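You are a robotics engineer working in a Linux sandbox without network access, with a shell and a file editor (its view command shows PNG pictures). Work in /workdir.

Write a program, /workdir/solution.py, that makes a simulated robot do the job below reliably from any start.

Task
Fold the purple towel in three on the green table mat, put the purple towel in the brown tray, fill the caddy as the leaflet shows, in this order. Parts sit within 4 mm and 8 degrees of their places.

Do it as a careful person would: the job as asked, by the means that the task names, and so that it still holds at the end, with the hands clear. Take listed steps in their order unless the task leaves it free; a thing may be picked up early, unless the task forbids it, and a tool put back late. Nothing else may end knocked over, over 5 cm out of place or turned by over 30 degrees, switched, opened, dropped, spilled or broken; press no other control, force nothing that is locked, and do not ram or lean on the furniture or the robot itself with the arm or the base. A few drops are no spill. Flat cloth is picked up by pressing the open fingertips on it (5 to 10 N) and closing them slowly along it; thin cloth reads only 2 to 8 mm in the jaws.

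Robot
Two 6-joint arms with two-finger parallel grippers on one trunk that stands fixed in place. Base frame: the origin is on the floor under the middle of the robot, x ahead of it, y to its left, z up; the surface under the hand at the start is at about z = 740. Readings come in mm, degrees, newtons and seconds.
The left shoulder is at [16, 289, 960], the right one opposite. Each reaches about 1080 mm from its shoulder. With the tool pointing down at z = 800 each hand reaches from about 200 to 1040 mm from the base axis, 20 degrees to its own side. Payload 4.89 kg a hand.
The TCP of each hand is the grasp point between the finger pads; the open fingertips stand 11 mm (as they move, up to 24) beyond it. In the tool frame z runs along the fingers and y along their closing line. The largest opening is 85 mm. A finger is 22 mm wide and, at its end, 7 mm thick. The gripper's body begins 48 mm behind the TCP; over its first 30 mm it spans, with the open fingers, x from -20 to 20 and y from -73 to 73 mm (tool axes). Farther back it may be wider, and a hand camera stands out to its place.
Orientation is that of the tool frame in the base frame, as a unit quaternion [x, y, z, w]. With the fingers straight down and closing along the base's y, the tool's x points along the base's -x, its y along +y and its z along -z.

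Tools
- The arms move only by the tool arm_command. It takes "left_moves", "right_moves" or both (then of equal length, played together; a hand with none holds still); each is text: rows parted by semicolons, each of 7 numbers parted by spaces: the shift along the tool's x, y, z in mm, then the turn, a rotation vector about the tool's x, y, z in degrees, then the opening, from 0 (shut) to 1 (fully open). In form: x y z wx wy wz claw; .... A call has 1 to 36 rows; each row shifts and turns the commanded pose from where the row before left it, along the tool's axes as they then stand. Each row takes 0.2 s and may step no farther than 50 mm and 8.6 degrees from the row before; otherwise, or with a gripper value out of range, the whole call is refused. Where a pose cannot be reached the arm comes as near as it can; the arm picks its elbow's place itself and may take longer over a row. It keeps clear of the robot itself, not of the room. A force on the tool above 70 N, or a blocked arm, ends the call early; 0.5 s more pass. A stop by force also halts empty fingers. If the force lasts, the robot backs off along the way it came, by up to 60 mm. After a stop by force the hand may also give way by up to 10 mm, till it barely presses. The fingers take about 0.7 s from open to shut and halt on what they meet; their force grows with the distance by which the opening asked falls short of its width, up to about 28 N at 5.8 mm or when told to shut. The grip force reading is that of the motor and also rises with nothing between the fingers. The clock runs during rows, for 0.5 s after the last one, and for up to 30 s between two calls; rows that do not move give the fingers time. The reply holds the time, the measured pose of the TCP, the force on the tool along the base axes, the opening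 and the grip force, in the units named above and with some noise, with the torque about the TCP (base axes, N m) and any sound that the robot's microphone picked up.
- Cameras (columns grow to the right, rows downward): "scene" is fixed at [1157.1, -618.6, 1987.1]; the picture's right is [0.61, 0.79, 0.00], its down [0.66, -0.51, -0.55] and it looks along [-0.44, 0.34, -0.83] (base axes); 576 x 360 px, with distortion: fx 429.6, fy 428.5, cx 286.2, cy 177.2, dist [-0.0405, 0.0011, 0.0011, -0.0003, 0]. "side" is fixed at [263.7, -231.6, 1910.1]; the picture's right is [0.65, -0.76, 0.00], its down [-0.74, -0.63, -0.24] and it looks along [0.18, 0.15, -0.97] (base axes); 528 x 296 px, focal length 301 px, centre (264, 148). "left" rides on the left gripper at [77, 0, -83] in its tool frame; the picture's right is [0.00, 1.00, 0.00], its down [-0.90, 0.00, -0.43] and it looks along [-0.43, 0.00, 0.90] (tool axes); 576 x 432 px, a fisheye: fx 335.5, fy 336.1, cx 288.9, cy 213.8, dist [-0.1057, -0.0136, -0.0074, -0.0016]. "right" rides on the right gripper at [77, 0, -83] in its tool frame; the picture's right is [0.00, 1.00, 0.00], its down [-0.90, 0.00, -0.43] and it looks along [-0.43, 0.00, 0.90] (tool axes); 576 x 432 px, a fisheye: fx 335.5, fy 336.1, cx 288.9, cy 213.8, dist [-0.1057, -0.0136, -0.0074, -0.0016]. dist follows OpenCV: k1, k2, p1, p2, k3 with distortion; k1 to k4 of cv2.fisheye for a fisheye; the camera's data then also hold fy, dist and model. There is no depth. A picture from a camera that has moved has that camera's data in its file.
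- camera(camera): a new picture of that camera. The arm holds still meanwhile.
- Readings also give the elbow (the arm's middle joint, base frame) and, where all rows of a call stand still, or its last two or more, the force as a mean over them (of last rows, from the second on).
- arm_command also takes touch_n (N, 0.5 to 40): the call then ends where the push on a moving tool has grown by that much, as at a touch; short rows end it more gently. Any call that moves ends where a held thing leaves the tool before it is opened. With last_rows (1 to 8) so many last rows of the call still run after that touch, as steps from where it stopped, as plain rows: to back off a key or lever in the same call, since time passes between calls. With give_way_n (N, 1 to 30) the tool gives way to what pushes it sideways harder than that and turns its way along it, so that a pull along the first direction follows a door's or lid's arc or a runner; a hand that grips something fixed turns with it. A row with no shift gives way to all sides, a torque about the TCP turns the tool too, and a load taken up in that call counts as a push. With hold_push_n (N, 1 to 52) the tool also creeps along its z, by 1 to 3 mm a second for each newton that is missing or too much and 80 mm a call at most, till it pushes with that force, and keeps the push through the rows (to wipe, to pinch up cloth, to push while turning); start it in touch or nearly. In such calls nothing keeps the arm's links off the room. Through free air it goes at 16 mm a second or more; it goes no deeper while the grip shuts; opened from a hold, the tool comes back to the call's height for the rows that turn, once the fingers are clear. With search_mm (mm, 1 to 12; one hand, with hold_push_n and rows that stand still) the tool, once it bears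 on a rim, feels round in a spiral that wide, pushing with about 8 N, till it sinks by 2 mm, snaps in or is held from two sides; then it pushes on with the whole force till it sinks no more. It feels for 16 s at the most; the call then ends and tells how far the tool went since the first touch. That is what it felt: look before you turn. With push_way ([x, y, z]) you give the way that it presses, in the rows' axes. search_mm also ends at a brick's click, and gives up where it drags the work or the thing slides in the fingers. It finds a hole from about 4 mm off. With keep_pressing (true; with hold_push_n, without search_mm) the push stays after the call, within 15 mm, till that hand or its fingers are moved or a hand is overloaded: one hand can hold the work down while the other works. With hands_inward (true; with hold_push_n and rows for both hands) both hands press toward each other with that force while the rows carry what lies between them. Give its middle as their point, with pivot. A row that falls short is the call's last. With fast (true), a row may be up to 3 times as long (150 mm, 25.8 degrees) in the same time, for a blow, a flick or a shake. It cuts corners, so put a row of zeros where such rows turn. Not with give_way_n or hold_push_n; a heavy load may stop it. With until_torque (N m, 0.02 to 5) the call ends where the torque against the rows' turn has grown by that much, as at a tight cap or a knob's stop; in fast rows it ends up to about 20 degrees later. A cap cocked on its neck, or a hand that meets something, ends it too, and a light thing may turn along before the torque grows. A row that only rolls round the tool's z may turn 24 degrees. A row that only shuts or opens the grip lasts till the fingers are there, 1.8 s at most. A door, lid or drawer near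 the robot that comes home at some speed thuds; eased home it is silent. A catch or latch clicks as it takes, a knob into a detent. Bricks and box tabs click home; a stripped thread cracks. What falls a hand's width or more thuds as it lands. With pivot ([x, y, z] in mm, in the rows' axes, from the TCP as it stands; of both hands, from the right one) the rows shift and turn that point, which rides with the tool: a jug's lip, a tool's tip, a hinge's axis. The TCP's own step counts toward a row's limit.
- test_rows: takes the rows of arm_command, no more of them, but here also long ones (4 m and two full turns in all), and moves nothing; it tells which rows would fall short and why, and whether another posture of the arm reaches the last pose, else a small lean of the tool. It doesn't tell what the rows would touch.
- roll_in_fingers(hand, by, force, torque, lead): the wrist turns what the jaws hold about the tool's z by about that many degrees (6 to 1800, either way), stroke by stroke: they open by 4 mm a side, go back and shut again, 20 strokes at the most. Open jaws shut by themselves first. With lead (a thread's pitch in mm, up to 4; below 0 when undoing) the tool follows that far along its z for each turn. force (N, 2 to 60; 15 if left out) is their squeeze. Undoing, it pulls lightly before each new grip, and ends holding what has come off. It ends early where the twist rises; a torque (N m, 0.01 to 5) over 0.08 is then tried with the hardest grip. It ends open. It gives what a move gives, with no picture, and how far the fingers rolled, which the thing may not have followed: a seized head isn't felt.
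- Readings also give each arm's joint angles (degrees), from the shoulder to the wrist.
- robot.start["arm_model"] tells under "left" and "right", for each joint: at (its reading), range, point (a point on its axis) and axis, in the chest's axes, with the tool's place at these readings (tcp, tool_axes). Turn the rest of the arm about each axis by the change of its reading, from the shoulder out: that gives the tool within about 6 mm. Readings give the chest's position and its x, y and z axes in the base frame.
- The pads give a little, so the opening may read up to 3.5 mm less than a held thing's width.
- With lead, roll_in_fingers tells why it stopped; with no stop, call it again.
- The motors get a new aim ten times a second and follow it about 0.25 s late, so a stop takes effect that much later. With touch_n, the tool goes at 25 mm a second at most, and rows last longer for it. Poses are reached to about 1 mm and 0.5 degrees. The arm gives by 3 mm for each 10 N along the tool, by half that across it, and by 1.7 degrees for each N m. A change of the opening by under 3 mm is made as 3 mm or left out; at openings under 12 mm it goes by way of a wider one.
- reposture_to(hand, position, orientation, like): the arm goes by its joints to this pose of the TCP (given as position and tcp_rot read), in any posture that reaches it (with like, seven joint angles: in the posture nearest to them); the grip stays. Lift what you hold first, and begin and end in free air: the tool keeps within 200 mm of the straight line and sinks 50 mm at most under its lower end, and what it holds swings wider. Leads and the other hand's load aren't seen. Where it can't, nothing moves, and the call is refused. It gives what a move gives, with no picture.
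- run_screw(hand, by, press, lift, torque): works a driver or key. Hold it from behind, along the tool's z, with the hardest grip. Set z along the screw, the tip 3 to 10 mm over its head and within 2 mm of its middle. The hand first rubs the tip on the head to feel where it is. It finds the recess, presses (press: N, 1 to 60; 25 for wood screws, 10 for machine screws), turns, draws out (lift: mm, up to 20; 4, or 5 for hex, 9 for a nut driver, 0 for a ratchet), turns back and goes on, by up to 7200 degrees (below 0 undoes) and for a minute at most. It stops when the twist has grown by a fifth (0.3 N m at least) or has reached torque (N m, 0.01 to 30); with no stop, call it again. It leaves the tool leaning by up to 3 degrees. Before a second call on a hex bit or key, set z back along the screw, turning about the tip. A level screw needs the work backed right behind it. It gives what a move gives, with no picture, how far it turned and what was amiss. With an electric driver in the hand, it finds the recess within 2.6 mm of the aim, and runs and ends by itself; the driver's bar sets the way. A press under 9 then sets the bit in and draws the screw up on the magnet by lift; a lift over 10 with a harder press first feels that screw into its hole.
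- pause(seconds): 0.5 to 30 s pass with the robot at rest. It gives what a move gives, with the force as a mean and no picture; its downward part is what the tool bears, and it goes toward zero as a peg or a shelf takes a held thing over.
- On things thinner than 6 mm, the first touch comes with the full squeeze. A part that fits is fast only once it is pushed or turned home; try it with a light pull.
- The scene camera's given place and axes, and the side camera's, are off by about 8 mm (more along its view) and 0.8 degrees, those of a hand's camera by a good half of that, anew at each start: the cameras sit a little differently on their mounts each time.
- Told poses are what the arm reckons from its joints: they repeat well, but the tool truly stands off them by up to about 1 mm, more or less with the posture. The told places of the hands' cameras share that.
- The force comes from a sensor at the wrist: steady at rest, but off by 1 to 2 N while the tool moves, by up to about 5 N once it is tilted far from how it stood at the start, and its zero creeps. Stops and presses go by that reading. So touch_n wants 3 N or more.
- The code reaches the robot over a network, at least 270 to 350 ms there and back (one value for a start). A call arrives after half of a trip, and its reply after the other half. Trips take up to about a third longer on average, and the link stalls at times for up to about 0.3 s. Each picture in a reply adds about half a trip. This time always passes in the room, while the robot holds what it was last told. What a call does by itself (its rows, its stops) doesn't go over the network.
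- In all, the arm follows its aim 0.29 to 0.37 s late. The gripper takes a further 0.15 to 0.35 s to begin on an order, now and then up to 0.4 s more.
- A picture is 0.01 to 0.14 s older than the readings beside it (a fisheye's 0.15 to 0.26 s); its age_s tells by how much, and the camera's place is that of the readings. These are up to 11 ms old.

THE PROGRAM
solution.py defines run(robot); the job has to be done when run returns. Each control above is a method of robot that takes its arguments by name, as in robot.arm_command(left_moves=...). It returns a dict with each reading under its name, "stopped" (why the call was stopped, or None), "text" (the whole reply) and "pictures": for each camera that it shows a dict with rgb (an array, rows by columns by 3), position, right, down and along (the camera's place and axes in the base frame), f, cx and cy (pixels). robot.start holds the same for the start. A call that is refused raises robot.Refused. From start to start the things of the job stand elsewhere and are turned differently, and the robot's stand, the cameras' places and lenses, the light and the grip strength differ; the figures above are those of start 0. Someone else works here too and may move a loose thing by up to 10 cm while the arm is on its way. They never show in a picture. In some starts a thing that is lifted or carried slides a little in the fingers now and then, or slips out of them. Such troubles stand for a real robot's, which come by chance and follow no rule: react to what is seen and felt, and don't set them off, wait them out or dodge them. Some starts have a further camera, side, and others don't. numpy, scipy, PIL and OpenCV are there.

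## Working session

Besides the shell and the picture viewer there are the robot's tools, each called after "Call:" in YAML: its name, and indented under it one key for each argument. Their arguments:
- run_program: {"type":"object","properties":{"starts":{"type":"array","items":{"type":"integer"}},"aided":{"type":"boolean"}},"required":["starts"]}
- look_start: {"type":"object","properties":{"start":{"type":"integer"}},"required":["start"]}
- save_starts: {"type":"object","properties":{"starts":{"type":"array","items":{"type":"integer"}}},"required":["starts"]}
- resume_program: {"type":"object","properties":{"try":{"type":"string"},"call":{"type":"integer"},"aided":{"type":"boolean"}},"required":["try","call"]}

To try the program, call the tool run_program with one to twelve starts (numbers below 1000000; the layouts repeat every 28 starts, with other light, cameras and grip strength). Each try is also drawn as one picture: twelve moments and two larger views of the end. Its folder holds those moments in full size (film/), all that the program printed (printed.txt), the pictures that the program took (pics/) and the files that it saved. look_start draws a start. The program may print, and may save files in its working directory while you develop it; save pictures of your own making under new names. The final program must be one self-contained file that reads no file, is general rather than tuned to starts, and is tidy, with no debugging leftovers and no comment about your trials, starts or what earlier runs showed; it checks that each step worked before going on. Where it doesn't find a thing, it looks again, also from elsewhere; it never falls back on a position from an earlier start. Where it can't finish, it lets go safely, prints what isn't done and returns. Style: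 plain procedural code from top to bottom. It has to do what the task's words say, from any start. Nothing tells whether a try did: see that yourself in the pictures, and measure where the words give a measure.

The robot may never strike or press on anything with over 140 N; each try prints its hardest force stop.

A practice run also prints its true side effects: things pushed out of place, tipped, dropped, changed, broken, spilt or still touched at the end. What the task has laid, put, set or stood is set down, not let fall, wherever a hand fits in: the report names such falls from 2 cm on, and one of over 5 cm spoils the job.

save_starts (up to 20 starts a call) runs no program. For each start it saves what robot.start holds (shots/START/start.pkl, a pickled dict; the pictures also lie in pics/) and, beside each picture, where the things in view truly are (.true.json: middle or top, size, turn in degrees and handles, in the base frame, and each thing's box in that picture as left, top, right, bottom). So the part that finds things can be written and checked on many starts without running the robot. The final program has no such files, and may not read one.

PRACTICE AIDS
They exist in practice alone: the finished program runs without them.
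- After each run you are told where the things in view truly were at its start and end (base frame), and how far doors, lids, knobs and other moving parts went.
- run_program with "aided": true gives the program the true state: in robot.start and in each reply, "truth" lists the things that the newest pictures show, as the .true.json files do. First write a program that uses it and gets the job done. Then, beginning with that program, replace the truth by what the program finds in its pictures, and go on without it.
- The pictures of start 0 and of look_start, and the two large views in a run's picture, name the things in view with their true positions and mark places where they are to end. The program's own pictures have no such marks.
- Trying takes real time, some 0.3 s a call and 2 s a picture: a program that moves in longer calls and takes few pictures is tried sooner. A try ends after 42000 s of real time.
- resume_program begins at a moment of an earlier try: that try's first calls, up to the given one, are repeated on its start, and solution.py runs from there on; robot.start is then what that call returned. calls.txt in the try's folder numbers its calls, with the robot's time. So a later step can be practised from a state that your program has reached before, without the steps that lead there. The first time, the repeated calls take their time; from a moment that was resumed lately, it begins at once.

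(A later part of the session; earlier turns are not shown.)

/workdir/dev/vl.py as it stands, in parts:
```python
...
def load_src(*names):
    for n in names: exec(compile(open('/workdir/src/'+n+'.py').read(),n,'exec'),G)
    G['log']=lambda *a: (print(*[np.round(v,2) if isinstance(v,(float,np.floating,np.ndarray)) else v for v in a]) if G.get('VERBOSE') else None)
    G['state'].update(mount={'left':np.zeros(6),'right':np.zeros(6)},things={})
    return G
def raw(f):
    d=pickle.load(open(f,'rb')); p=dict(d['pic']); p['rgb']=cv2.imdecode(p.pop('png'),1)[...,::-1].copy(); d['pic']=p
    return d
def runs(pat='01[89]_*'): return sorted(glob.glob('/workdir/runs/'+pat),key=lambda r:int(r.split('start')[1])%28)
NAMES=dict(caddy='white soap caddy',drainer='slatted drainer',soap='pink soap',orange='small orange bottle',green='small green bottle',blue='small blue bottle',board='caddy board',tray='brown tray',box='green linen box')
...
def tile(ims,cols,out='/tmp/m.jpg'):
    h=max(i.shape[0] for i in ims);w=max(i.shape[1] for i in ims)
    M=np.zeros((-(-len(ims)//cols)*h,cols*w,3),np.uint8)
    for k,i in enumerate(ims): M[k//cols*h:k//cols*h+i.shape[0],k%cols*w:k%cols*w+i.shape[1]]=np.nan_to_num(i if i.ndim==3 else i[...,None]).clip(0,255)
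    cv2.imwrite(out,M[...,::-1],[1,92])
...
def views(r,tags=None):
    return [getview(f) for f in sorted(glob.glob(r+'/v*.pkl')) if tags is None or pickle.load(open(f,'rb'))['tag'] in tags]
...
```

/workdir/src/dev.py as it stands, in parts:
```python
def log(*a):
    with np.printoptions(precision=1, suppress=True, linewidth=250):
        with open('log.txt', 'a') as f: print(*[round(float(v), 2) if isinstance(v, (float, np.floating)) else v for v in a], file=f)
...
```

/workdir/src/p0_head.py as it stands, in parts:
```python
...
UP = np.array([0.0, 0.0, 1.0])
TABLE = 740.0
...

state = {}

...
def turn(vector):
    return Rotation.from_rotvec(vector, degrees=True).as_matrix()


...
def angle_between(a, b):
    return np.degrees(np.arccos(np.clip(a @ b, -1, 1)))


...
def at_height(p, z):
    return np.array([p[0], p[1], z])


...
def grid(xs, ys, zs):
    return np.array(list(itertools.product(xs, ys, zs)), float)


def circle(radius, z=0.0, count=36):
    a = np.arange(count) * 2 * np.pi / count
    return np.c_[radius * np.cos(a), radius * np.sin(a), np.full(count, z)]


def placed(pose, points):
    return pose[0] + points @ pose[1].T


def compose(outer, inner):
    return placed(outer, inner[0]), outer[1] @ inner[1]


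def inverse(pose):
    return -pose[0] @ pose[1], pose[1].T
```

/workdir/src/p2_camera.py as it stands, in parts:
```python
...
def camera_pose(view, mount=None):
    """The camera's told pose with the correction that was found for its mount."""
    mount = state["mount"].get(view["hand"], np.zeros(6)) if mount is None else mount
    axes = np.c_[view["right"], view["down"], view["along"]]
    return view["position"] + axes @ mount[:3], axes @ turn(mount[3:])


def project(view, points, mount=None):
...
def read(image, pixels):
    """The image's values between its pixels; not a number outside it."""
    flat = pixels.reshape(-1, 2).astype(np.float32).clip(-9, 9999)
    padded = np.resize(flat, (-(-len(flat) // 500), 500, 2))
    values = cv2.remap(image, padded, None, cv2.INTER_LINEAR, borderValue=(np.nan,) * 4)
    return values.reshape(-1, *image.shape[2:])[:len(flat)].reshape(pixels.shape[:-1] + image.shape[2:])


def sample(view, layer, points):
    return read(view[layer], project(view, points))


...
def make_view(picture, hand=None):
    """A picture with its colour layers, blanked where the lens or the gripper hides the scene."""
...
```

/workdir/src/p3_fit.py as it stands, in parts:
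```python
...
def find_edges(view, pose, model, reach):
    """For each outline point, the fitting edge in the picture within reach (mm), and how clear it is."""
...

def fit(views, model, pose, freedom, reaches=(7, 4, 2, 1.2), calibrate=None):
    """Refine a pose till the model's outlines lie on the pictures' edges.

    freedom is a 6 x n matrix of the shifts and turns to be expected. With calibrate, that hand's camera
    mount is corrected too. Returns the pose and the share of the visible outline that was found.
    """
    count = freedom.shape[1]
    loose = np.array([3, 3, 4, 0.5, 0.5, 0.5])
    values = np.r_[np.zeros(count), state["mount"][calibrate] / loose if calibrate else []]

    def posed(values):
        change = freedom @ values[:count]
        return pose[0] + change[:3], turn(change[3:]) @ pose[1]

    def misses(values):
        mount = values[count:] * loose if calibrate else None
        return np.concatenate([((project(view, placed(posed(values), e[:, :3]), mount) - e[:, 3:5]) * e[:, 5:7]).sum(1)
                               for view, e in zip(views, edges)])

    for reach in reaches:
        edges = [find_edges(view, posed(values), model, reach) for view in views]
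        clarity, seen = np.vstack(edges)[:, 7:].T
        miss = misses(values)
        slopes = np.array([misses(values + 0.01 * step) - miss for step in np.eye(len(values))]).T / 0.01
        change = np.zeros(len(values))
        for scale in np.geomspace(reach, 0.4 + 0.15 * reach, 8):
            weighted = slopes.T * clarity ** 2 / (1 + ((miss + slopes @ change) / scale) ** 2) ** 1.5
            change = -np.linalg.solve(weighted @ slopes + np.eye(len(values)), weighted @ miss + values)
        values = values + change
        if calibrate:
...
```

View /tmp/m.jpg

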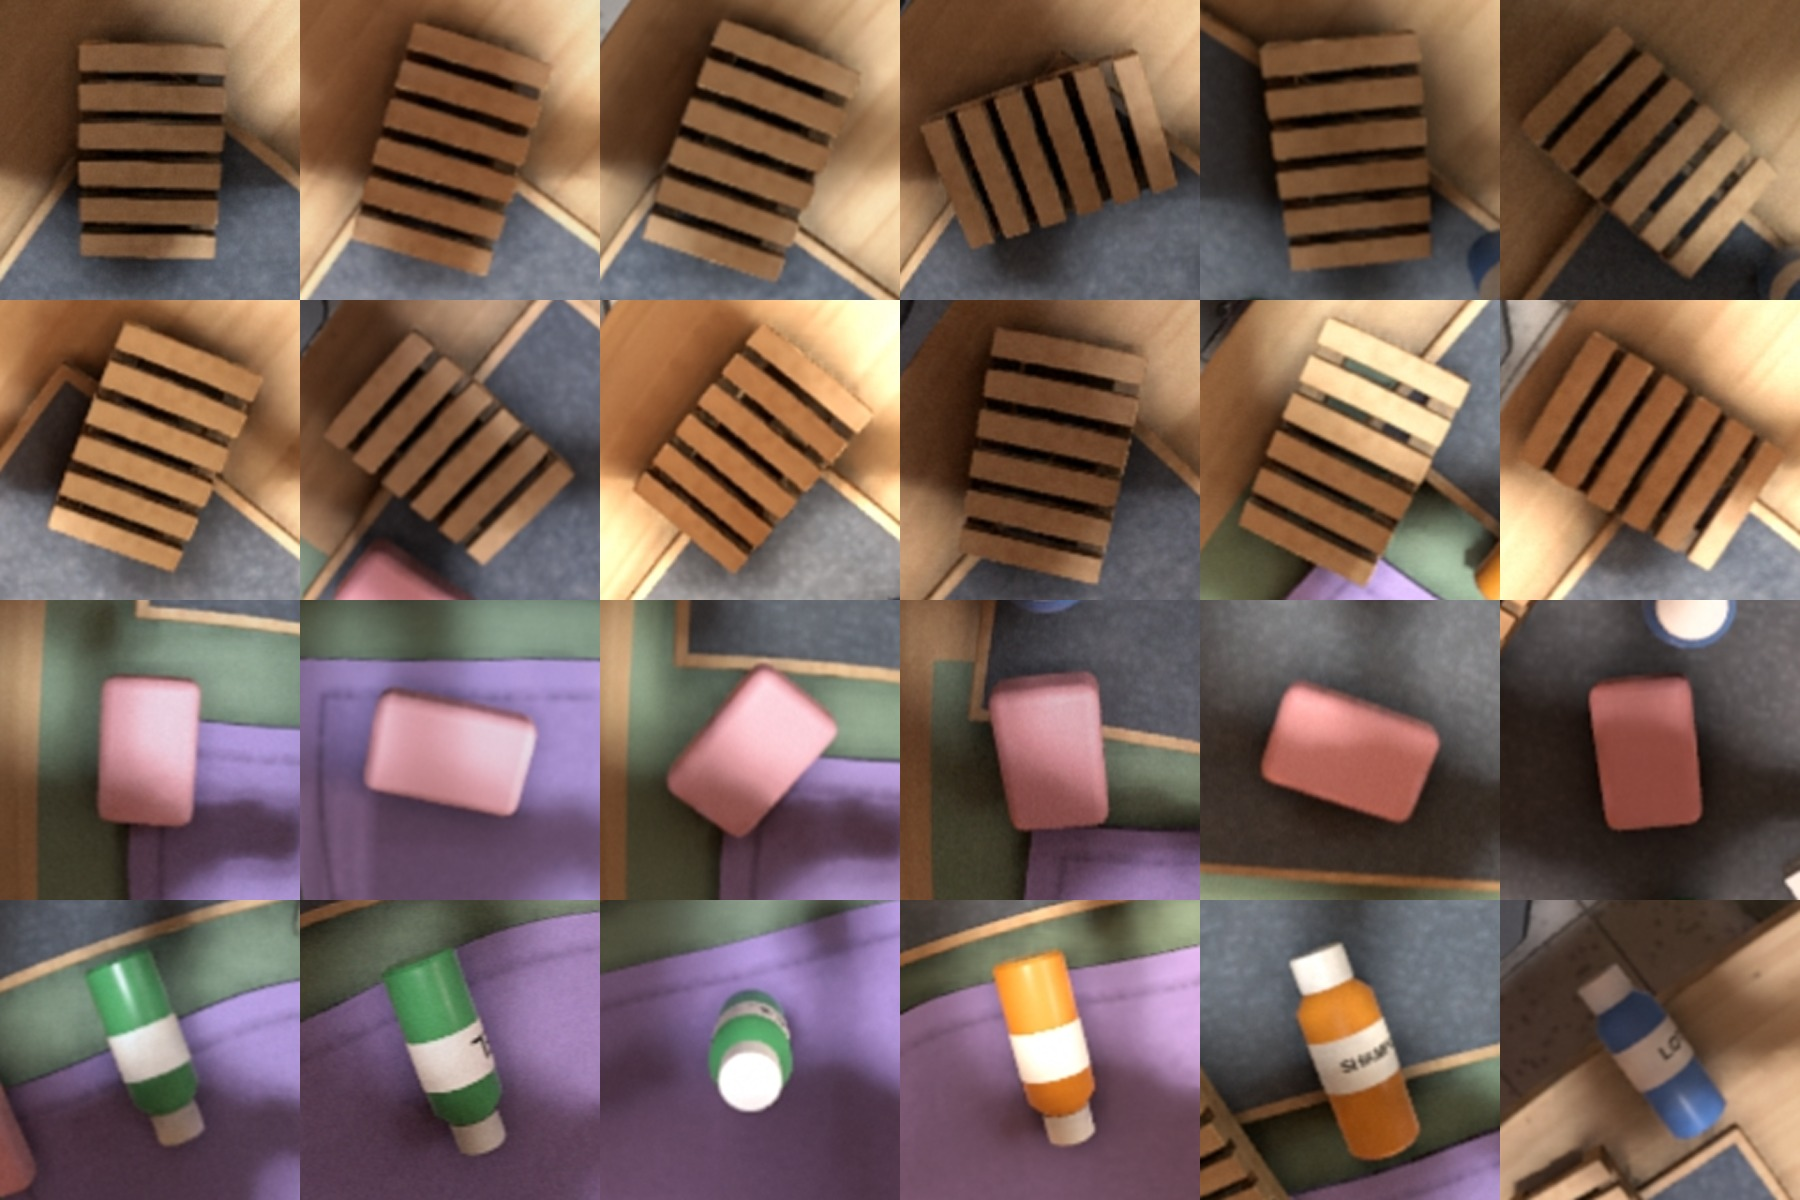

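```bash
cd /workdir && cat > src/p4_models.py <<'E'
# ---------------------------------------------------------------- what the things look like
# A model has its origin under its middle. Its pieces are convex outlines, each with the layer that is higher
# inside than outside. A pattern is a resting pose with probes: a layer, the contrast expected between two
# sets of points, and those sets.

LEVEL_POSE = (np.zeros(3), np.eye(3))


def rounded(length, breadth, radius, z):
    arc = circle(radius, z, 16) @ turn(11.25 * UP)
    return arc + np.sign(arc) * (length / 2 - radius, breadth / 2 - radius, 0)


def block(length, breadth, height):
    return grid(*(np.linspace(-size / 2, size / 2, int(size / 5) + 2) for size in (length, breadth)),
                np.linspace(0, height, int(height / 8) + 2))


def side_probes(layer, contrast, length, breadth, z, inset, outset):
    along, probes = np.linspace(-0.38, 0.38, 7), []
    for sign in (1, -1):
        probes += [(layer, contrast, *(grid([sign * (length / 2 + d)], along * breadth, [z]) for d in (-inset, outset))),
                   (layer, contrast, *(grid(along * length, [sign * (breadth / 2 + d)], [z]) for d in (-inset, outset)))]
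    return probes


def make_model(body, pieces, patterns, yaws, proof):
    solid = ConvexHull(np.vstack([piece[0] for piece in pieces] + [np.zeros(3)])).equations
    return {"body": body, "pieces": pieces, "patterns": patterns, "yaws": yaws, "solid": solid, "proof": proof}


def bottle_model(colour):
    def tube(*rims):
        return np.vstack([circle(*rim) for rim in rims])

    pieces = [(tube((12, 0), (13, 1), (13, 26)), colour, 0.4), (tube((13, 46), (13, 55), (9, 61)), colour, 0.4),
              (tube((9, 61), (9, 72)), "white", 0)]
    standing = [(colour, 0.5, circle(10, z, 8), circle(22, z, 8)) for z in (14, 54)]
    standing.append((colour, 0.4, circle(12, 54, 8), circle(3, 71, 4)))
    lying = [(colour, 0.6, grid(band, [-6, 6], [15]), grid(beside, aside, [15])) for band, beside, aside in
             (([-30, -18], [-30, -18], [-19, 19]), ([16], [16], [-19, 19]), ([-18, 16], [0], [-6, 6]),
              ([16], [32], [0]), ([-30], [-44], [0]))]
    body = tube(*[(13, z, 12) for z in range(0, 57, 7)], (9, 64, 12), (9, 72, 12))
    return make_model(body, pieces, [(LEVEL_POSE, standing), ((np.array([-36, 0, 13.0]), turn([0, 90, 0])), lying)],
                      range(0, 360, 15), 0.55)


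def caddy_model():
    rings = list(zip(RINGS.values(), ("bluish", "greenish", "yellowish")))
    pieces = [(circle(19) + ring, tint, 0.12) for ring, tint in rings] + [(grid([-43, 43], [-53, 3], [13]), "level", 0)]
    probes = [(tint, 0.16, circle(17, 0, 12) + ring, circle(22.5, 0, 12) + ring) for ring, tint in rings]
    body = np.vstack([block(140, 116, 13), block(140, 48, 22) + (0, 34, 0)])
    return make_model(body, pieces[:3], [(LEVEL_POSE, probes)], range(0, 360, 4), 0.5)


def drainer_model():
    gaps = np.arange(-2, 3) * 14.4
    pieces = [(grid([x - 2.2, x + 2.2], [-26, 26], [16]), "level", -0.25) for x in gaps]
    pieces.append((grid([-41, 41], [-26, 26], [16]), "level", 0))
    probes = [("level", 0.45, grid([x + side * 7.2], [-21, -8, 8, 21], [16]), grid([x], [-21, -8, 8, 21], [16]))
              for x in gaps for side in (1, -1)]
    return make_model(block(82, 52, 16), pieces, [(LEVEL_POSE, probes)], range(0, 180, 6), 0.6)


def soap_model():
    shell = np.vstack([rounded(56 - 2 * inset, 36 - 2 * inset, 5 - inset, z)
                       for inset, rise in ((4.5, 0), (1.5, 1.5), (0, 5)) for z in (rise, 19 - rise)])
    probes = side_probes("pink", 0.6, 56, 36, 13, 4, 6)
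    return make_model(block(56, 36, 19), [(shell, "pink", 0.3)], [(LEVEL_POSE, probes)], range(0, 180, 10), 0.55)


def slab_model(layer, contrast, length, breadth, height, radius, border=0):
    """A tray, box or board, known by the colour within its top edge or within a border along that edge."""
    inner = length - 2 * border, breadth - 2 * border
    probes = side_probes(layer, contrast, *inner, height, 6, border / 2 or 6)
    return make_model(block(length, breadth, height), [(rounded(*inner, radius, height), layer, contrast / 2)],
                      [(LEVEL_POSE, probes)], range(0, 180, 2), 0.4)


RINGS = {"blue": np.array([45.0, 34, 22]), "green": np.array([0.0, 34, 22]), "orange": np.array([-45.0, 34, 22])}
MODELS = {"caddy": caddy_model(), "drainer": drainer_model(), "soap": soap_model(),
          **{colour: bottle_model(colour) for colour in RINGS},
          "tray": slab_model("brown", 0.6, 375, 235, 28, 20), "box": slab_model("mat", 0.5, 200, 140, 70, 10),
          "board": slab_model("level", -0.4, 310, 180, 8, 1, border=4)}


# ---------------------------------------------------------------- finding things in pictures

def match(views, probes, yaws, centre, reach):
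    """The few places and yaws within reach of a centre where the probes fit the views best."""
    cell = 2.0
    margin = int(max(np.linalg.norm(points[:, :2], axis=1).max() for probe in probes for points in probe[2:]) / cell) + 2
    xs, ys = (np.arange(-int(r / cell) - margin, int(r / cell) + margin + 1) * cell for r in reach)
    plane = centre + np.dstack([*np.meshgrid(xs, ys, indexing="ij"), np.zeros((len(xs), len(ys)))])
    nx, ny = len(xs) - 2 * margin, len(ys) - 2 * margin
    scores = np.zeros((len(yaws), nx, ny), np.float32)
    for view in views:
        wanted = {(probe[0], points[0, 2]) for probe in probes for points in probe[2:]}
        maps = {(layer, z): sample(view, layer, plane + z * UP) for layer, z in wanted}
        for score, yaw in zip(scores, yaws):
            R, product = turn(yaw * UP), 1
            for layer, contrast, *sets in probes:
                high, low = (sum(maps[layer, points[0, 2]][i:i + nx, j:j + ny]
                                 for i, j, _ in (points @ R.T / cell + margin).round().astype(int)) / len(points)
                             for points in sets)
                product = product * ((high - low) / contrast).clip(0.08, 1.3)
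            fitness = np.nan_to_num(product ** (1 / len(probes)), nan=0.15)
            score += 0.3 * fitness + 0.7 * cv2.dilate(fitness, np.ones((3, 3)))
    best, places = scores.max(0), []
    for _ in range(4):
        i, j = np.unravel_index(best.argmax(), best.shape)
        if best[i, j] > max(0.2 * len(views), 0.6 * scores.max()):
            places.append((plane[i + margin, j + margin], turn(yaws[scores[:, i, j].argmax()] * UP)))
        best[max(i - 4, 0):i + 5, max(j - 4, 0):j + 5] = 0
    return places


def detect(views, name, centre, reach):
    """The pose of a thing that lies about a centre, or None."""
    model = MODELS[name]
    freedom = np.diag([6, 6, 5, 7, 7, 8] if name in PARTS + ("caddy",) else [6, 6, 0.5, 0.2, 0.2, 3])
    centre = at_height(centre, TABLE + 6 * (name in PARTS + ("caddy",)))
    fits = [fit(views, model, compose(place, rest), freedom) for rest, probes in model["patterns"]
            for place in match(views, probes, model["yaws"], centre, reach)]
    log("detect", name, [round(float(f[1]), 2) for f in fits])  #DEV
    state["last"] = fits  #DEV
    pose, share = max(fits, key=lambda result: result[1], default=(None, 0))
    return pose if share > model["proof"] else None
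E
sed -i 's/^state = {}/PARTS = ("drainer", "soap", "green", "blue", "orange")\n\nstate = {}/' src/p0_head.py
cat > dev/tv1.py <<'E'
import sys,time; sys.path.insert(0,'/workdir/dev')
from vl import *
globals().update(load_src('p0_head','p1_motion','p2_camera','p3_fit','p4_models'))
MID=dict(caddy=11,drainer=8,soap=9.5,orange=36,green=36,blue=36,board=4,tray=14,box=35)
def one(r):
    out=[]
    state['mount']['left']=np.zeros(6)
    V=views(r,['survey']); T=V[-1]['truth']; m=np.array(T['green table mat']['top'])
    for n in sys.argv[2].split(','):
        t0=time.time()
        if n=='tray': pose=detect(views(r,['tray']),n,m+(0,-370,0),(150,150))
        else: pose=detect(V,n,m+(0,360,0),(300,230))
        if NAMES[n] not in T: out.append(n+' notruth'); continue
        t=T[NAMES[n]]
        F=[(np.linalg.norm(placed(f[0],MID[n]*UP)-t['centre']),f[1]) for f in state['last']]
        wrong=max([q for e,q in F if e>9],default=0)
        if pose is None: out.append('%s NONE %s'%(n,np.round(F,2).tolist())); continue
        if n=='caddy': pose,q=fit(V+views(r,['caddy']),MODELS[n],pose,np.diag([10,10,6,6,6,10.]),(8,6,4,2,1.2),'left')
        e=placed(pose,MID[n]*UP)-t['centre']; dt=angle_between(pose[1][:,2],UP)-t['tilt']
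        bad=np.hypot(*e[:2])>2.5 or abs(e[2])>4.5 or abs(dt)>6
        out.append('%s%s %.1f %+.1f t%+.0f q%.2f/%.2f'%('***'*bad,n[:3],np.hypot(*e[:2]),e[2],dt,max(q for e,q in F),wrong))
    return r.split('start')[1].rjust(4)+' '+'|'.join(out)
from multiprocessing import Pool
cv2.setNumThreads(1)
with Pool(2) as P:
    for s in P.imap(one,runs(sys.argv[1])): print(s)
E
export OMP_NUM_THREADS=1; time python3 dev/tv1.py '01[89]_*' caddy,drainer,soap,orange,green,blue,board,box,tray
```

```text
  28 caddy NONE [[121.95, 0.27], [125.69, 0.25], [128.97, 0.26], [133.3, 0.24]]|drainer NONE [[21.24, 0.55], [11.49, 0.58], [25.02, 0.41], [22.69, 0.49]]|soap NONE [[7.12, 0.49]]|orange NONE [[7.38, 0.23], [13.8, 0.11], [34.11, 0.15], [34.73, 0.19], [25.4, 0.16], [32.25, 0.08]]|green NONE [[37.01, 0.38], [33.58, 0.37], [28.84, 0.23], [32.91, 0.35], [6.05, 0.37], [20.1, 0.35], [7.08, 0.38]]|blue NONE [[7.69, 0.4], [6.16, 0.49], [184.36, 0.22], [161.59, 0.1], [46.64, 0.11], [160.92, 0.1]]|board NONE [[3.0, 0.35], [103.71, 0.19], [18.92, 0.13], [6.81, 0.27]]|box NONE [[438.83, 0.12], [460.22, 0.05], [398.47, 0.03], [342.19, 0.15]]|tray NONE [[94.98, 0.3], [7.11, 0.07], [8.51, 0.06], [7.5, 0.06]]multiprocessing.pool.RemoteTraceback: 
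"""
Traceback (most recent call last):
  File "/workdir/dev/tv1.py", line 21, in one
    out.append('%s%s %.1f %+.1f t%+.0f q%.2f/%.2f'%('***'*bad,n[:3],np.hypot(*e[:2]),e[2],dt,max(q for e,q in F),wrong))
                                                    ~~~~~^~~~
TypeError: can't multiply sequence by non-int of type 'numpy.bool'
"""

The above exception was the direct cause of the following exception:

Traceback (most recent call last):
  File "/workdir/dev/tv1.py", line 26, in <module>
    for s in P.imap(one,runs(sys.argv[1])): print(s)
             ~~~~~~^^^^^^^^^^^^^^^^^^^^^^^
TypeError: can't multiply sequence by non-int of type 'numpy.bool'

real	0m8.127s
user	0m15.017s
sys	0m0.396s
```

```bash
cd /workdir && python3 - <<'E'
s=open('src/p3_fit.py').read()
s=s.replace('''reaches=(7, 4, 2, 1.2), calibrate=None):''','''reaches=(7, 4, 2, 1.2), sightings=None):''')
s=s.replace('''    freedom is a 6 x n matrix of the shifts and turns to be expected. With calibrate, that hand's camera
    mount is corrected too. Returns the pose and the share of the visible outline that was found.
    """
    count = freedom.shape[1]
    loose = np.array([3, 3, 4, 0.5, 0.5, 0.5])
''','''    freedom is a 6 x n matrix of the shifts and turns to be expected. Given the thing's pose as each view
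    alone sees it (sightings), the camera's mount is corrected too, so that they agree.
    Returns the pose and the share of the visible outline that was found.
    """
    count, calibrate = freedom.shape[1], sightings and views[0]["hand"]
    loose = np.array([3, 3, 6, 0.3, 0.3, 0.3])
''')
s=s.replace('''        edges = [find_edges(view, posed(values), model, reach) for view in views]
''','''        edges = [find_edges(view, seen, model, reach) for view, seen in zip(views, sightings or [posed(values)] * len(views))]
        sightings = None
''')
open('src/p3_fit.py','w').write(s)
s=open('dev/tv1.py').read()
s=s.replace("'***'*bad","'***'*int(bad)")
s=s.replace('''        else: pose=detect(V''','''        elif n=='caddy':
            for v in V:
                pose=detect([v],n,m+(0,360,0),(300,230))
                if pose is not None: break
                out.append('miss')
            W=views(r,['caddy']); S=[detect([w],n,pose[0],(30,30)) for w in W]; out+=['MISS']*sum(s is None for s in S)
            pose,q=fit([v]+[w for w,s in zip(W,S) if s],MODELS[n],pose,np.diag([10,10,6,6,6,10.]),(8,4,2,1.2),[pose]+[s for s in S if s]); state['last']=[(pose,q)]
        else: pose=detect(V''')
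s=s.replace('''        if n=='caddy': pose,q=fit(V+views(r,['caddy']),MODELS[n],pose,np.diag([10,10,6,6,6,10.]),(8,6,4,2,1.2),'left')\n''','')
open('dev/tv1.py','w').write(s)
E
export OMP_NUM_THREADS=1; time python3 dev/tv1.py '01[89]_*' caddy,drainer,soap,orange,green,blue,board,box,tray
```

```text
  28 miss|miss|cad 0.3 -1.9 t+0 q1.00/0.00|dra 0.8 -1.9 t+0 q0.89/0.79|soa 0.7 -2.0 t-2 q0.75/0.00|orange NONE [[3.26, 0.33], [20.43, 0.17], [3.41, 0.31], [21.54, 0.15], [33.66, 0.19], [33.09, 0.21], [119.91, 0.13], [31.61, 0.12]]|gre 2.4 +1.6 t+3 q0.82/0.56|blu 0.6 -2.5 t+1 q0.71/0.17|boa 0.7 -2.8 t+0 q0.67/0.39|box NONE [[341.92, 0.16], [457.27, 0.04], [429.43, 0.19], [396.78, 0.04]]|tray NONE [[94.98, 0.3], [7.11, 0.07], [8.51, 0.06], [7.5, 0.06]]
  57 miss|miss|cad 0.5 -1.1 t+0 q0.99/0.00|dra 0.6 +0.0 t+1 q0.90/0.79|soa 1.3 -1.8 t+3 q0.93/0.00|orange NONE [[3.62, 0.54], [32.45, 0.21], [19.09, 0.1], [32.7, 0.27], [25.71, 0.16]]|gre 0.2 -3.4 t+0 q0.67/0.22|blu 0.8 -2.8 t+0 q0.63/0.23|boa 0.6 -2.7 t+0 q0.69/0.30|box NONE [[436.79, 0.24], [387.02, 0.03], [420.22, 0.08], [380.71, 0.02]]|tray NONE [[98.37, 0.38], [98.37, 0.38], [4.02, 0.07], [92.68, 0.32]]
  86 miss|miss|cad 0.5 +1.1 t+0 q1.00/0.00|dra 2.0 +2.0 t-0 q0.93/0.77|***soa 3.3 -5.3 t+6 q0.80/0.00|orange NONE [[1.05, 0.53], [20.33, 0.12], [0.94, 0.53], [30.6, 0.13], [31.54, 0.12], [36.93, 0.08], [31.26, 0.23]]|gre 0.7 +0.0 t+1 q0.70/0.19|blu 0.5 -1.0 t+1 q0.68/0.28|boa 1.0 -1.6 t+0 q0.69/0.42|box NONE [[438.15, 0.27], [316.51, 0.09], [448.76, 0.31], [438.17, 0.26]]|tray NONE [[12.78, 0.07], [37.24, 0.07], [35.94, 0.05], [5.74, 0.06]]
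 115 cad 0.6 +0.6 t+0 q1.00/0.00|dra 1.1 +1.5 t+1 q0.89/0.75|***soa 2.4 +0.1 t+15 q0.88/0.00|orange NONE [[0.93, 0.47], [137.23, 0.16], [33.77, 0.16], [36.11, 0.15], [123.33, 0.16]]|gre 0.9 +0.2 t+0 q0.69/0.21|blu 0.6 +0.4 t+0 q0.65/0.24|boa 1.2 -1.2 t+0 q0.69/0.52|box NONE [[379.05, 0.04], [318.49, 0.1], [451.9, 0.06], [441.67, 0.07]]|***tra 4.8 +0.0 t+0 q0.92/0.38
 144 cad 0.5 +1.6 t+0 q1.00/0.00|dra 0.5 -0.4 t+1 q0.93/0.80|soa 0.5 +0.1 t-0 q0.80/0.00|orange NONE [[0.76, 0.52], [1.69, 0.46], [22.15, 0.14], [24.67, 0.08], [29.7, 0.17], [34.38, 0.16]]|gre 1.0 +0.8 t+2 q0.65/0.19|blu 0.5 -0.1 t+2 q0.64/0.24|boa 0.3 -1.2 t+0 q0.68/0.24|box NONE [[314.71, 0.08], [339.66, 0.04], [387.98, 0.04], [292.42, 0.08]]|tray NONE [[99.15, 0.29], [21.65, 0.06], [97.33, 0.35], [8.95, 0.35]]
 173 cad 0.7 -0.5 t+0 q1.00/0.00|***dra 2.7 -7.3 t+4 q0.89/0.67|soa 1.4 -2.6 t+4 q0.94/0.00|orange NONE [[4.1, 0.49], [26.8, 0.13], [29.18, 0.2], [27.5, 0.11], [29.14, 0.19]]|gre 1.6 -1.4 t+1 q0.59/0.26|***blu 1.4 -6.4 t+1 q0.62/0.25|boa 0.8 -2.3 t+0 q0.80/0.41|box NONE [[437.17, 0.24], [351.44, 0.1], [321.79, 0.08], [349.88, 0.04]]|tray NONE [[7.55, 0.05], [26.36, 0.04], [11.51, 0.07], [21.87, 0.06]]
 202 cad 0.8 -4.0 t+0 q1.00/0.00|dra 1.2 -3.8 t+0 q0.93/0.81|soa 1.6 -3.9 t+1 q0.74/0.00|orange NONE [[5.53, 0.41], [164.81, 0.17], [173.82, 0.21], [183.81, 0.19], [167.5, 0.22]]|***gre 0.5 -6.6 t-0 q0.62/0.27|blu 2.4 -3.0 t+1 q0.62/0.33|boa 1.4 -2.8 t+0 q0.66/0.54|box NONE [[272.54, 0.08], [346.69, 0.1], [428.49, 0.22], [444.76, 0.04]]|tray NONE [[103.5, 0.39], [102.87, 0.37], [99.74, 0.39], [97.44, 0.39]]
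 231 cad 0.8 -3.4 t+0 q1.00/0.00|***dra 4.7 -14.2 t+5 q0.85/0.85|***soa 1.1 -5.7 t+5 q0.79/0.00|orange NONE [[7.71, 0.45], [7.07, 0.45], [20.09, 0.11], [6.63, 0.45], [21.94, 0.15], [25.65, 0.1], [28.79, 0.07], [29.68, 0.17]]|***gre 0.4 -5.4 t-1 q0.58/0.26|***blu 2.0 -6.1 t+2 q0.83/0.48|***boa 17.0 -3.6 t+0 q0.61/0.61|box NONE [[321.38, 0.08], [440.95, 0.26], [450.79, 0.25], [363.41, 0.02]]|tray NONE [[10.06, 0.06], [89.8, 0.36], [93.33, 0.36], [92.24, 0.13]]
 260 cad 0.3 -2.0 t+1 q1.00/0.00|***dra 3.4 -5.0 t+1 q0.81/0.66|soap NONE [[122.4, 0.06], [119.72, 0.09], [93.39, 0.13]]|***ora 1.8 -5.6 t-1 q0.88/0.52|***gre 0.9 -4.6 t+0 q0.69/0.21|***blu 1.2 -5.5 t+1 q0.60/0.21|***boa 29.5 -4.1 t+0 q0.64/0.64|box NONE [[324.17, 0.13], [306.38, 0.08], [293.0, 0.04], [323.95, 0.13]]|tray NONE [[118.28, 0.18], [45.59, 0.06], [129.91, 0.17], [10.06, 0.11]]
 289 miss|miss|cad 0.3 +3.1 t+0 q0.98/0.00|dra 1.6 +3.1 t+1 q0.93/0.78|soa 1.0 +2.2 t-1 q0.94/0.00|orange NONE [[4.38, 0.39], [23.43, 0.17], [34.26, 0.16], [34.69, 0.17], [27.23, 0.22]]|gre 0.7 +3.2 t+1 q0.93/0.60|blu 1.1 +2.9 t+1 q0.63/0.21|***boa 14.7 -0.0 t+0 q0.57/0.57|box NONE [[442.61, 0.29], [441.94, 0.26], [433.39, 0.29], [321.67, 0.08]]|tray NONE [[98.79, 0.38], [91.88, 0.38], [4.46, 0.06], [95.3, 0.36]]
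 318 cad 0.6 +1.7 t+0 q0.99/0.00|dra 1.0 +1.7 t+0 q0.89/0.72|soa 2.1 -2.3 t+3 q0.80/0.00|ora 0.6 +1.8 t-5 q0.89/0.47|gre 1.1 +1.6 t+1 q0.68/0.20|blu 1.0 +1.5 t+2 q0.69/0.54|boa 0.5 -1.3 t+0 q0.79/0.55|box NONE [[321.02, 0.05], [257.36, 0.11], [328.93, 0.04], [435.79, 0.21]]|tray NONE [[95.23, 0.36], [102.46, 0.37], [12.77, 0.05], [105.59, 0.06]]
 347 cad 0.4 +0.2 t+0 q1.00/0.00|dra 1.2 -4.1 t+2 q0.89/0.79|soa 0.3 -0.7 t+2 q0.86/0.00|orange NONE [[3.51, 0.41], [26.04, 0.15], [33.48, 0.11], [22.98, 0.09], [37.78, 0.15]]|gre 2.2 -2.4 t+3 q0.61/0.21|blu 0.8 -2.1 t+0 q0.60/0.24|***boa 82.0 -2.6 t+0 q0.46/0.46|box NONE [[438.61, 0.26], [308.06, 0.05], [317.01, 0.04], [438.59, 0.26]]|tray NONE [[98.24, 0.32], [91.28, 0.38], [13.39, 0.06], [35.93, 0.07]]multiprocessing.pool.RemoteTraceback: 
"""
Traceback (most recent call last):
  File "/workdir/dev/tv1.py", line 17, in one
    W=views(r,['caddy']); S=[detect([w],n,pose[0],(30,30)) for w in W]; out+=['MISS']*sum(s is None for s in S)
                                          ~~~~^^^
TypeError: 'NoneType' object is not subscriptable
"""

The above exception was the direct cause of the following exception:

Traceback (most recent call last):
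  File "/workdir/dev/tv1.py", line 32, in <module>
    for s in P.imap(one,runs(sys.argv[1])): print(s)
             ~~~~~~^^^^^^^^^^^^^^^^^^^^^^^
TypeError: 'NoneType' object is not subscriptable

real	0m33.623s
user	1m5.443s
sys	0m0.705s
```

```bash
cd /workdir && cat > /tmp/c.py <<'E'
import sys,time; sys.path.insert(0,'/workdir/dev')
from vl import *
globals().update(load_src('p0_head','p1_motion','p2_camera','p3_fit','p4_models'))
cal=pickle.load(open('/tmp/cal.pkl','rb'))
ims=[];out={}
for r in runs():
    V=views(r,['caddy','survey','pink soap','small blue bottle','small orange bottle']); state['mount']['left'],(p,R)=cal[r]
    p=p-R@(0,34,22); p[2]=748
    pose,q=fit(V,MODELS['caddy'],(p,R),np.diag([10,10,.2,6,6,10.]),(5,4,2,1.2),[(cal[r][1][0]-R@(0,34,22),R)]*len(V))
    out[r]=(state['mount']['left'].copy(),pose)
    print(r[-8:],state['mount']['left'].round(2).tolist())
    v=V[1]; S=5
    if len(ims)<8:
      for sg,x0 in ((-1,85),(1,370)):
        im=cv2.resize(v['raw'][245:345,x0:x0+120],None,fx=S,fy=S,interpolation=cv2.INTER_CUBIC); im=(255*(im/255.)**0.5).astype(np.uint8)
        for P in grid([-11,11],[sg*42.6,sg*49.6],[11,-9,-26]):
            c=(project(v,placed(v['tool'],P))-(x0,245)+.5)*S; cv2.circle(im,(int(c[0]),int(c[1])),3,(255,0,0) if abs(P[1])<45 else (0,255,0),-1)
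        ims.append(cv2.resize(im,None,fx=.75,fy=.75))
pickle.dump(out,open('/tmp/cal2.pkl','wb'))
tile(ims,4)
E
python3 /tmp/c.py
```

```text
_start28 [0.71, 2.53, -5.26, 0.14, 0.73, -0.1]
_start57 [0.8, -0.45, -1.53, 0.03, 0.02, 0.46]
_start86 [4.57, -2.69, 7.28, -0.08, -0.07, 0.38]
start115 [2.86, -2.07, -2.11, 0.13, 0.15, 0.21]
start144 [-5.01, -3.98, 7.56, 0.33, 0.36, -0.35]
start173 [-2.14, -0.77, 1.53, -0.29, -0.09, -0.44]
start202 [-2.2, 2.14, -1.23, 0.16, -0.05, -0.36]
start231 [1.78, 3.53, -11.25, -0.32, 0.08, 0.14]
start260 [6.31, 4.3, -3.95, -0.36, -0.17, -0.09]
start289 [3.89, -3.62, 9.32, -0.31, -0.07, 0.04]
start318 [0.45, -1.1, 12.79, -0.05, 0.15, -0.31]
start347 [3.24, -2.2, 4.01, -0.21, -0.17, -0.22]
_start12 [3.16, -0.68, 6.54, -0.03, -0.14, 0.19]
_start27 [6.98, 1.79, -3.31, -0.35, 0.06, 0.17]
```

View /tmp/m.jpg

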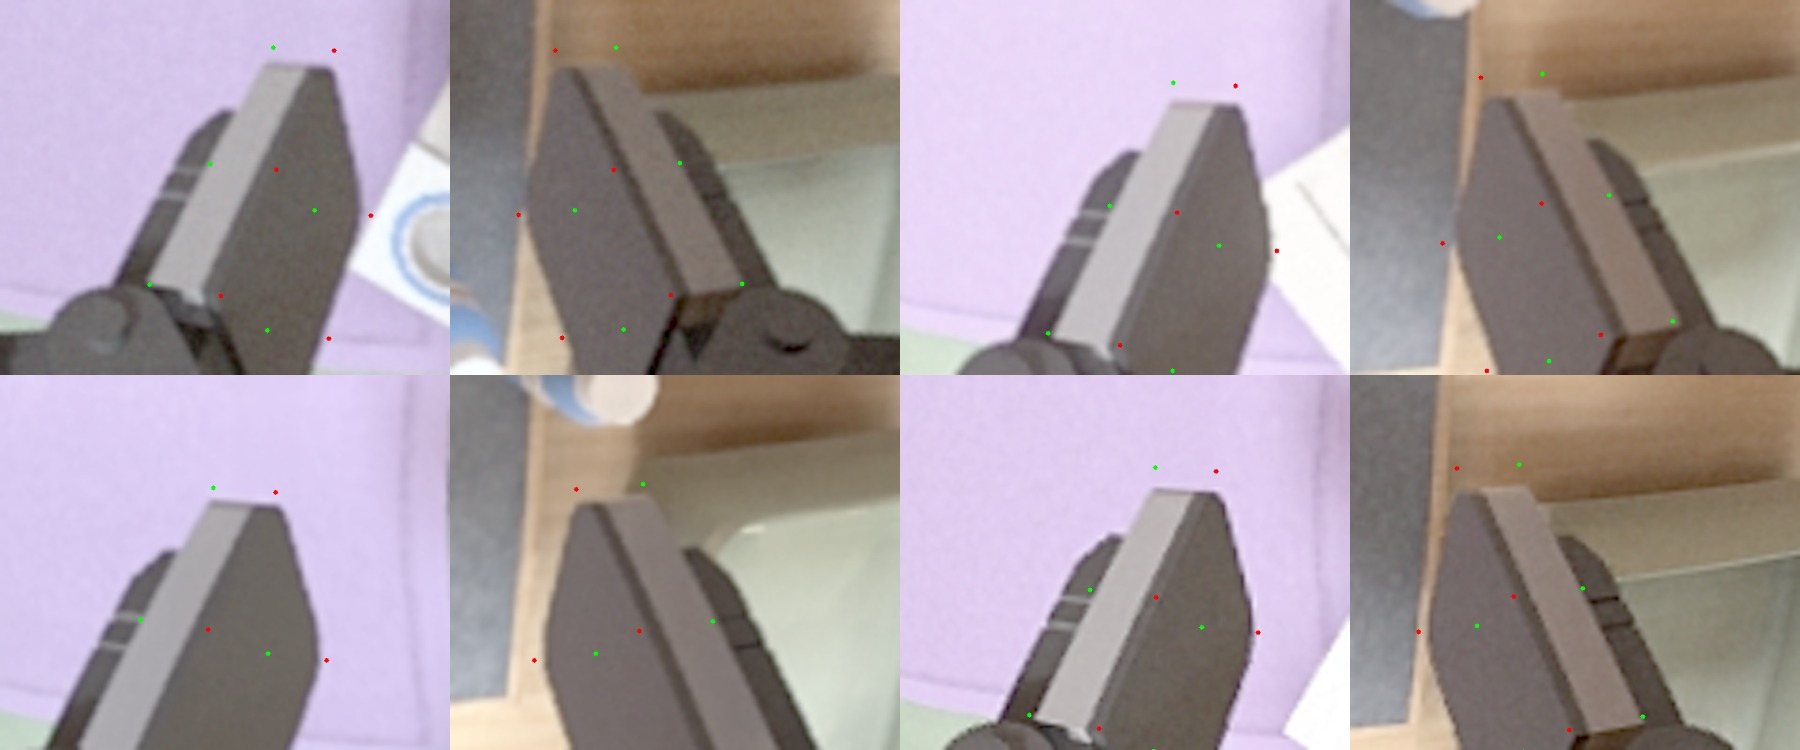

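```bash
cd /workdir && cat > /tmp/c.py <<'E'
import sys,time; sys.path.insert(0,'/workdir/dev')
from vl import *
globals().update(load_src('p0_head','p1_motion','p2_camera','p3_fit','p4_models'))
cal=pickle.load(open('/tmp/cal2.pkl','rb'))
D={}
for r in runs():
    D[r]=[]
    for f in sorted(glob.glob(r+'/v*.pkl'))[3:6]:
        d=raw(f); p,R=d['tool']; v=make_view(d['pic']); v.update(hand='left',position=(v['position']-p)@R,**{k:v[k]@R for k in('right','down','along')})
        D[r].append({k:v[k] for k in v if k in d['pic'] or k in('hand','level')})
print(D[r][0]['position'],D[r][1]['position'],D[runs()[0]][0]['position'])
def fm(tip,rad,yi,yo,hw):
    a=np.radians([0,30,60,90]); prof=[(s*(hw-rad+rad*np.cos(t)),tip-rad+rad*np.sin(t)) for s in(1,-1) for t in a]+[(hw,-3),(-hw,-16)]
    return dict(pieces=[(np.array([(x,s*y,z) for x,z in prof for y in(yi,yo)]),'level',-0.4) for s in(1,-1)],solid=np.array([[0,0,0,1.]]))
def ev(x,show=False):
    E=[]
    for r in D:
        state['mount']['left']=np.zeros(6); V=D[r]
        _,q=fit(V,fm(*x),LEVEL_POSE,np.zeros((6,0)),(9,6,3,1.2,.6),[LEVEL_POSE]*len(V))
        m=state['mount']['left']; a=camera_pose(V[0],m); b=camera_pose(V[0],cal[r][0])
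        P=np.array([[0,0,10.],[0,0,140.]]); e=placed(a,placed(inverse(b),P))-P
        E.append(np.r_[e.ravel(),(m-cal[r][0])[3:]])
        if show: print(r[-8:],'%.2f'%q,m.round(2).tolist(),e.ravel(),E[-1][6:].round(2).tolist())
    E=np.array(E); print(x,E.mean(0).round(2).tolist(),E.std(0).round(2).tolist())
ev((9.5,1,43,49.8,11),True)
ev((9.5,2,43,49.8,11))
ev((10,3,43,49.8,11))
ev((9,1,42.6,49.6,11))
ev((9,.2,42.6,49.6,10.5))
E
OMP_NUM_THREADS=1 python3 /tmp/c.py
```

```text
[ 77.1  -0.9 -84.6] [ 77.3  -1.2 -84.1] [ 77.5  -1.2 -84.2]
_start28 0.54 [2.25, 2.77, -6.86, -0.03, 0.11, 0.1] [ 0.2  0.1 -1.8 -0.2 -0.9 -1.8] [-0.17, -0.61, 0.2]
_start57 0.56 [0.04, 0.19, -3.03, 0.02, 0.07, 0.19] [ 0.1 -0.5 -1.6  0.  -0.6 -1.7] [-0.01, 0.05, -0.27]
_start86 0.53 [3.57, -1.38, 4.56, 0.05, 0.16, 0.15] [ 0.2 -0.4 -2.9  0.4 -0.2 -2.9] [0.13, 0.23, -0.23]
start115 0.51 [2.99, -1.68, -4.04, 0.03, 0.07, 0.05] [ 0.3  0.  -2.1  0.1 -0.3 -2.1] [-0.1, -0.09, -0.16]
start144 0.53 [-3.92, -4.71, 6.21, 0.14, -0.09, -0.1] [ 0.9  0.  -1.1  0.5 -0.7 -1.1] [-0.19, -0.45, 0.25]
start173 0.53 [-2.03, 0.13, -0.61, 0.0, -0.11, -0.21] [ 0.6 -0.1 -1.9  1.3  0.1 -1.9] [0.3, -0.02, 0.23]
start202 0.58 [-2.36, 2.04, -3.3, -0.02, -0.13, -0.23] [ 0.7 -0.4 -2.1  0.2 -0.4 -2.1] [-0.18, -0.09, 0.13]
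start231 0.43 [1.39, 3.62, -11.24, -0.06, 0.01, -0.09] [ 0.4 -0.4  0.3  1.  -0.8  0.3] [0.26, -0.07, -0.24]
start260 0.47 [5.67, 4.77, -4.72, -0.07, 0.1, 0.03] [ 0.4 -0.1 -0.5  1.1  0.5 -0.5] [0.29, 0.27, 0.12]
start289 0.54 [3.25, -2.45, 6.17, 0.07, 0.06, -0.01] [ 0.8 -0.4 -2.8  1.7 -0.1 -2.8] [0.37, 0.13, -0.04]
start318 0.54 [0.51, -0.14, 10.65, 0.03, 0.01, -0.11] [ 0.2 -0.3 -2.2  0.4 -0.4 -2.3] [0.08, -0.14, 0.19]
start347 0.43 [2.61, -1.81, 2.32, 0.04, -0.01, -0.16] [ 0.8 -0.4 -1.3  1.4  0.  -1.4] [0.25, 0.16, 0.06]
_start12 0.45 [2.23, -0.02, 4.41, 0.0, 0.05, -0.03] [ 0.4 -0.4 -2.2  0.4 -0.2 -2.2] [0.03, 0.19, -0.22]
_start27 0.22 [2.48, -2.02, 3.02, 0.05, 0.05, -0.06] [ 1.4 -4.4  7.9  2.3 -4.7  7.9] [0.4, -0.01, -0.23]
(9.5, 1, 43, 49.8, 11) [0.52, -0.54, -1.02, 0.76, -0.63, -1.03, 0.11, -0.03, -0.02] [0.36, 1.1, 2.6, 0.69, 1.19, 2.6, 0.2, 0.24, 0.2]
(9.5, 2, 43, 49.8, 11) [0.34, -0.31, -1.36, 0.57, -0.35, -1.36, 0.1, -0.02, 0.01] [0.79, 0.36, 1.8, 0.82, 0.49, 1.8, 0.19, 0.24, 0.21]
(10, 3, 43, 49.8, 11) [0.31, -0.36, -0.73, 0.57, -0.38, -0.73, 0.12, -0.02, 0.02] [1.02, 0.49, 1.91, 1.0, 0.6, 1.91, 0.19, 0.24, 0.2]
(9, 1, 42.6, 49.6, 11) [-0.58, -0.34, -0.76, -0.39, -0.43, -0.77, 0.08, -0.03, -0.03] [0.94, 0.46, 2.31, 0.96, 0.51, 2.31, 0.2, 0.24, 0.19]
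(9, 0.2, 42.6, 49.6, 10.5) [-0.3, -0.41, -1.09, -0.14, -0.5, -1.1, 0.07, -0.03, -0.02] [1.19, 0.61, 1.66, 1.15, 0.72, 1.66, 0.18, 0.25, 0.19]
```

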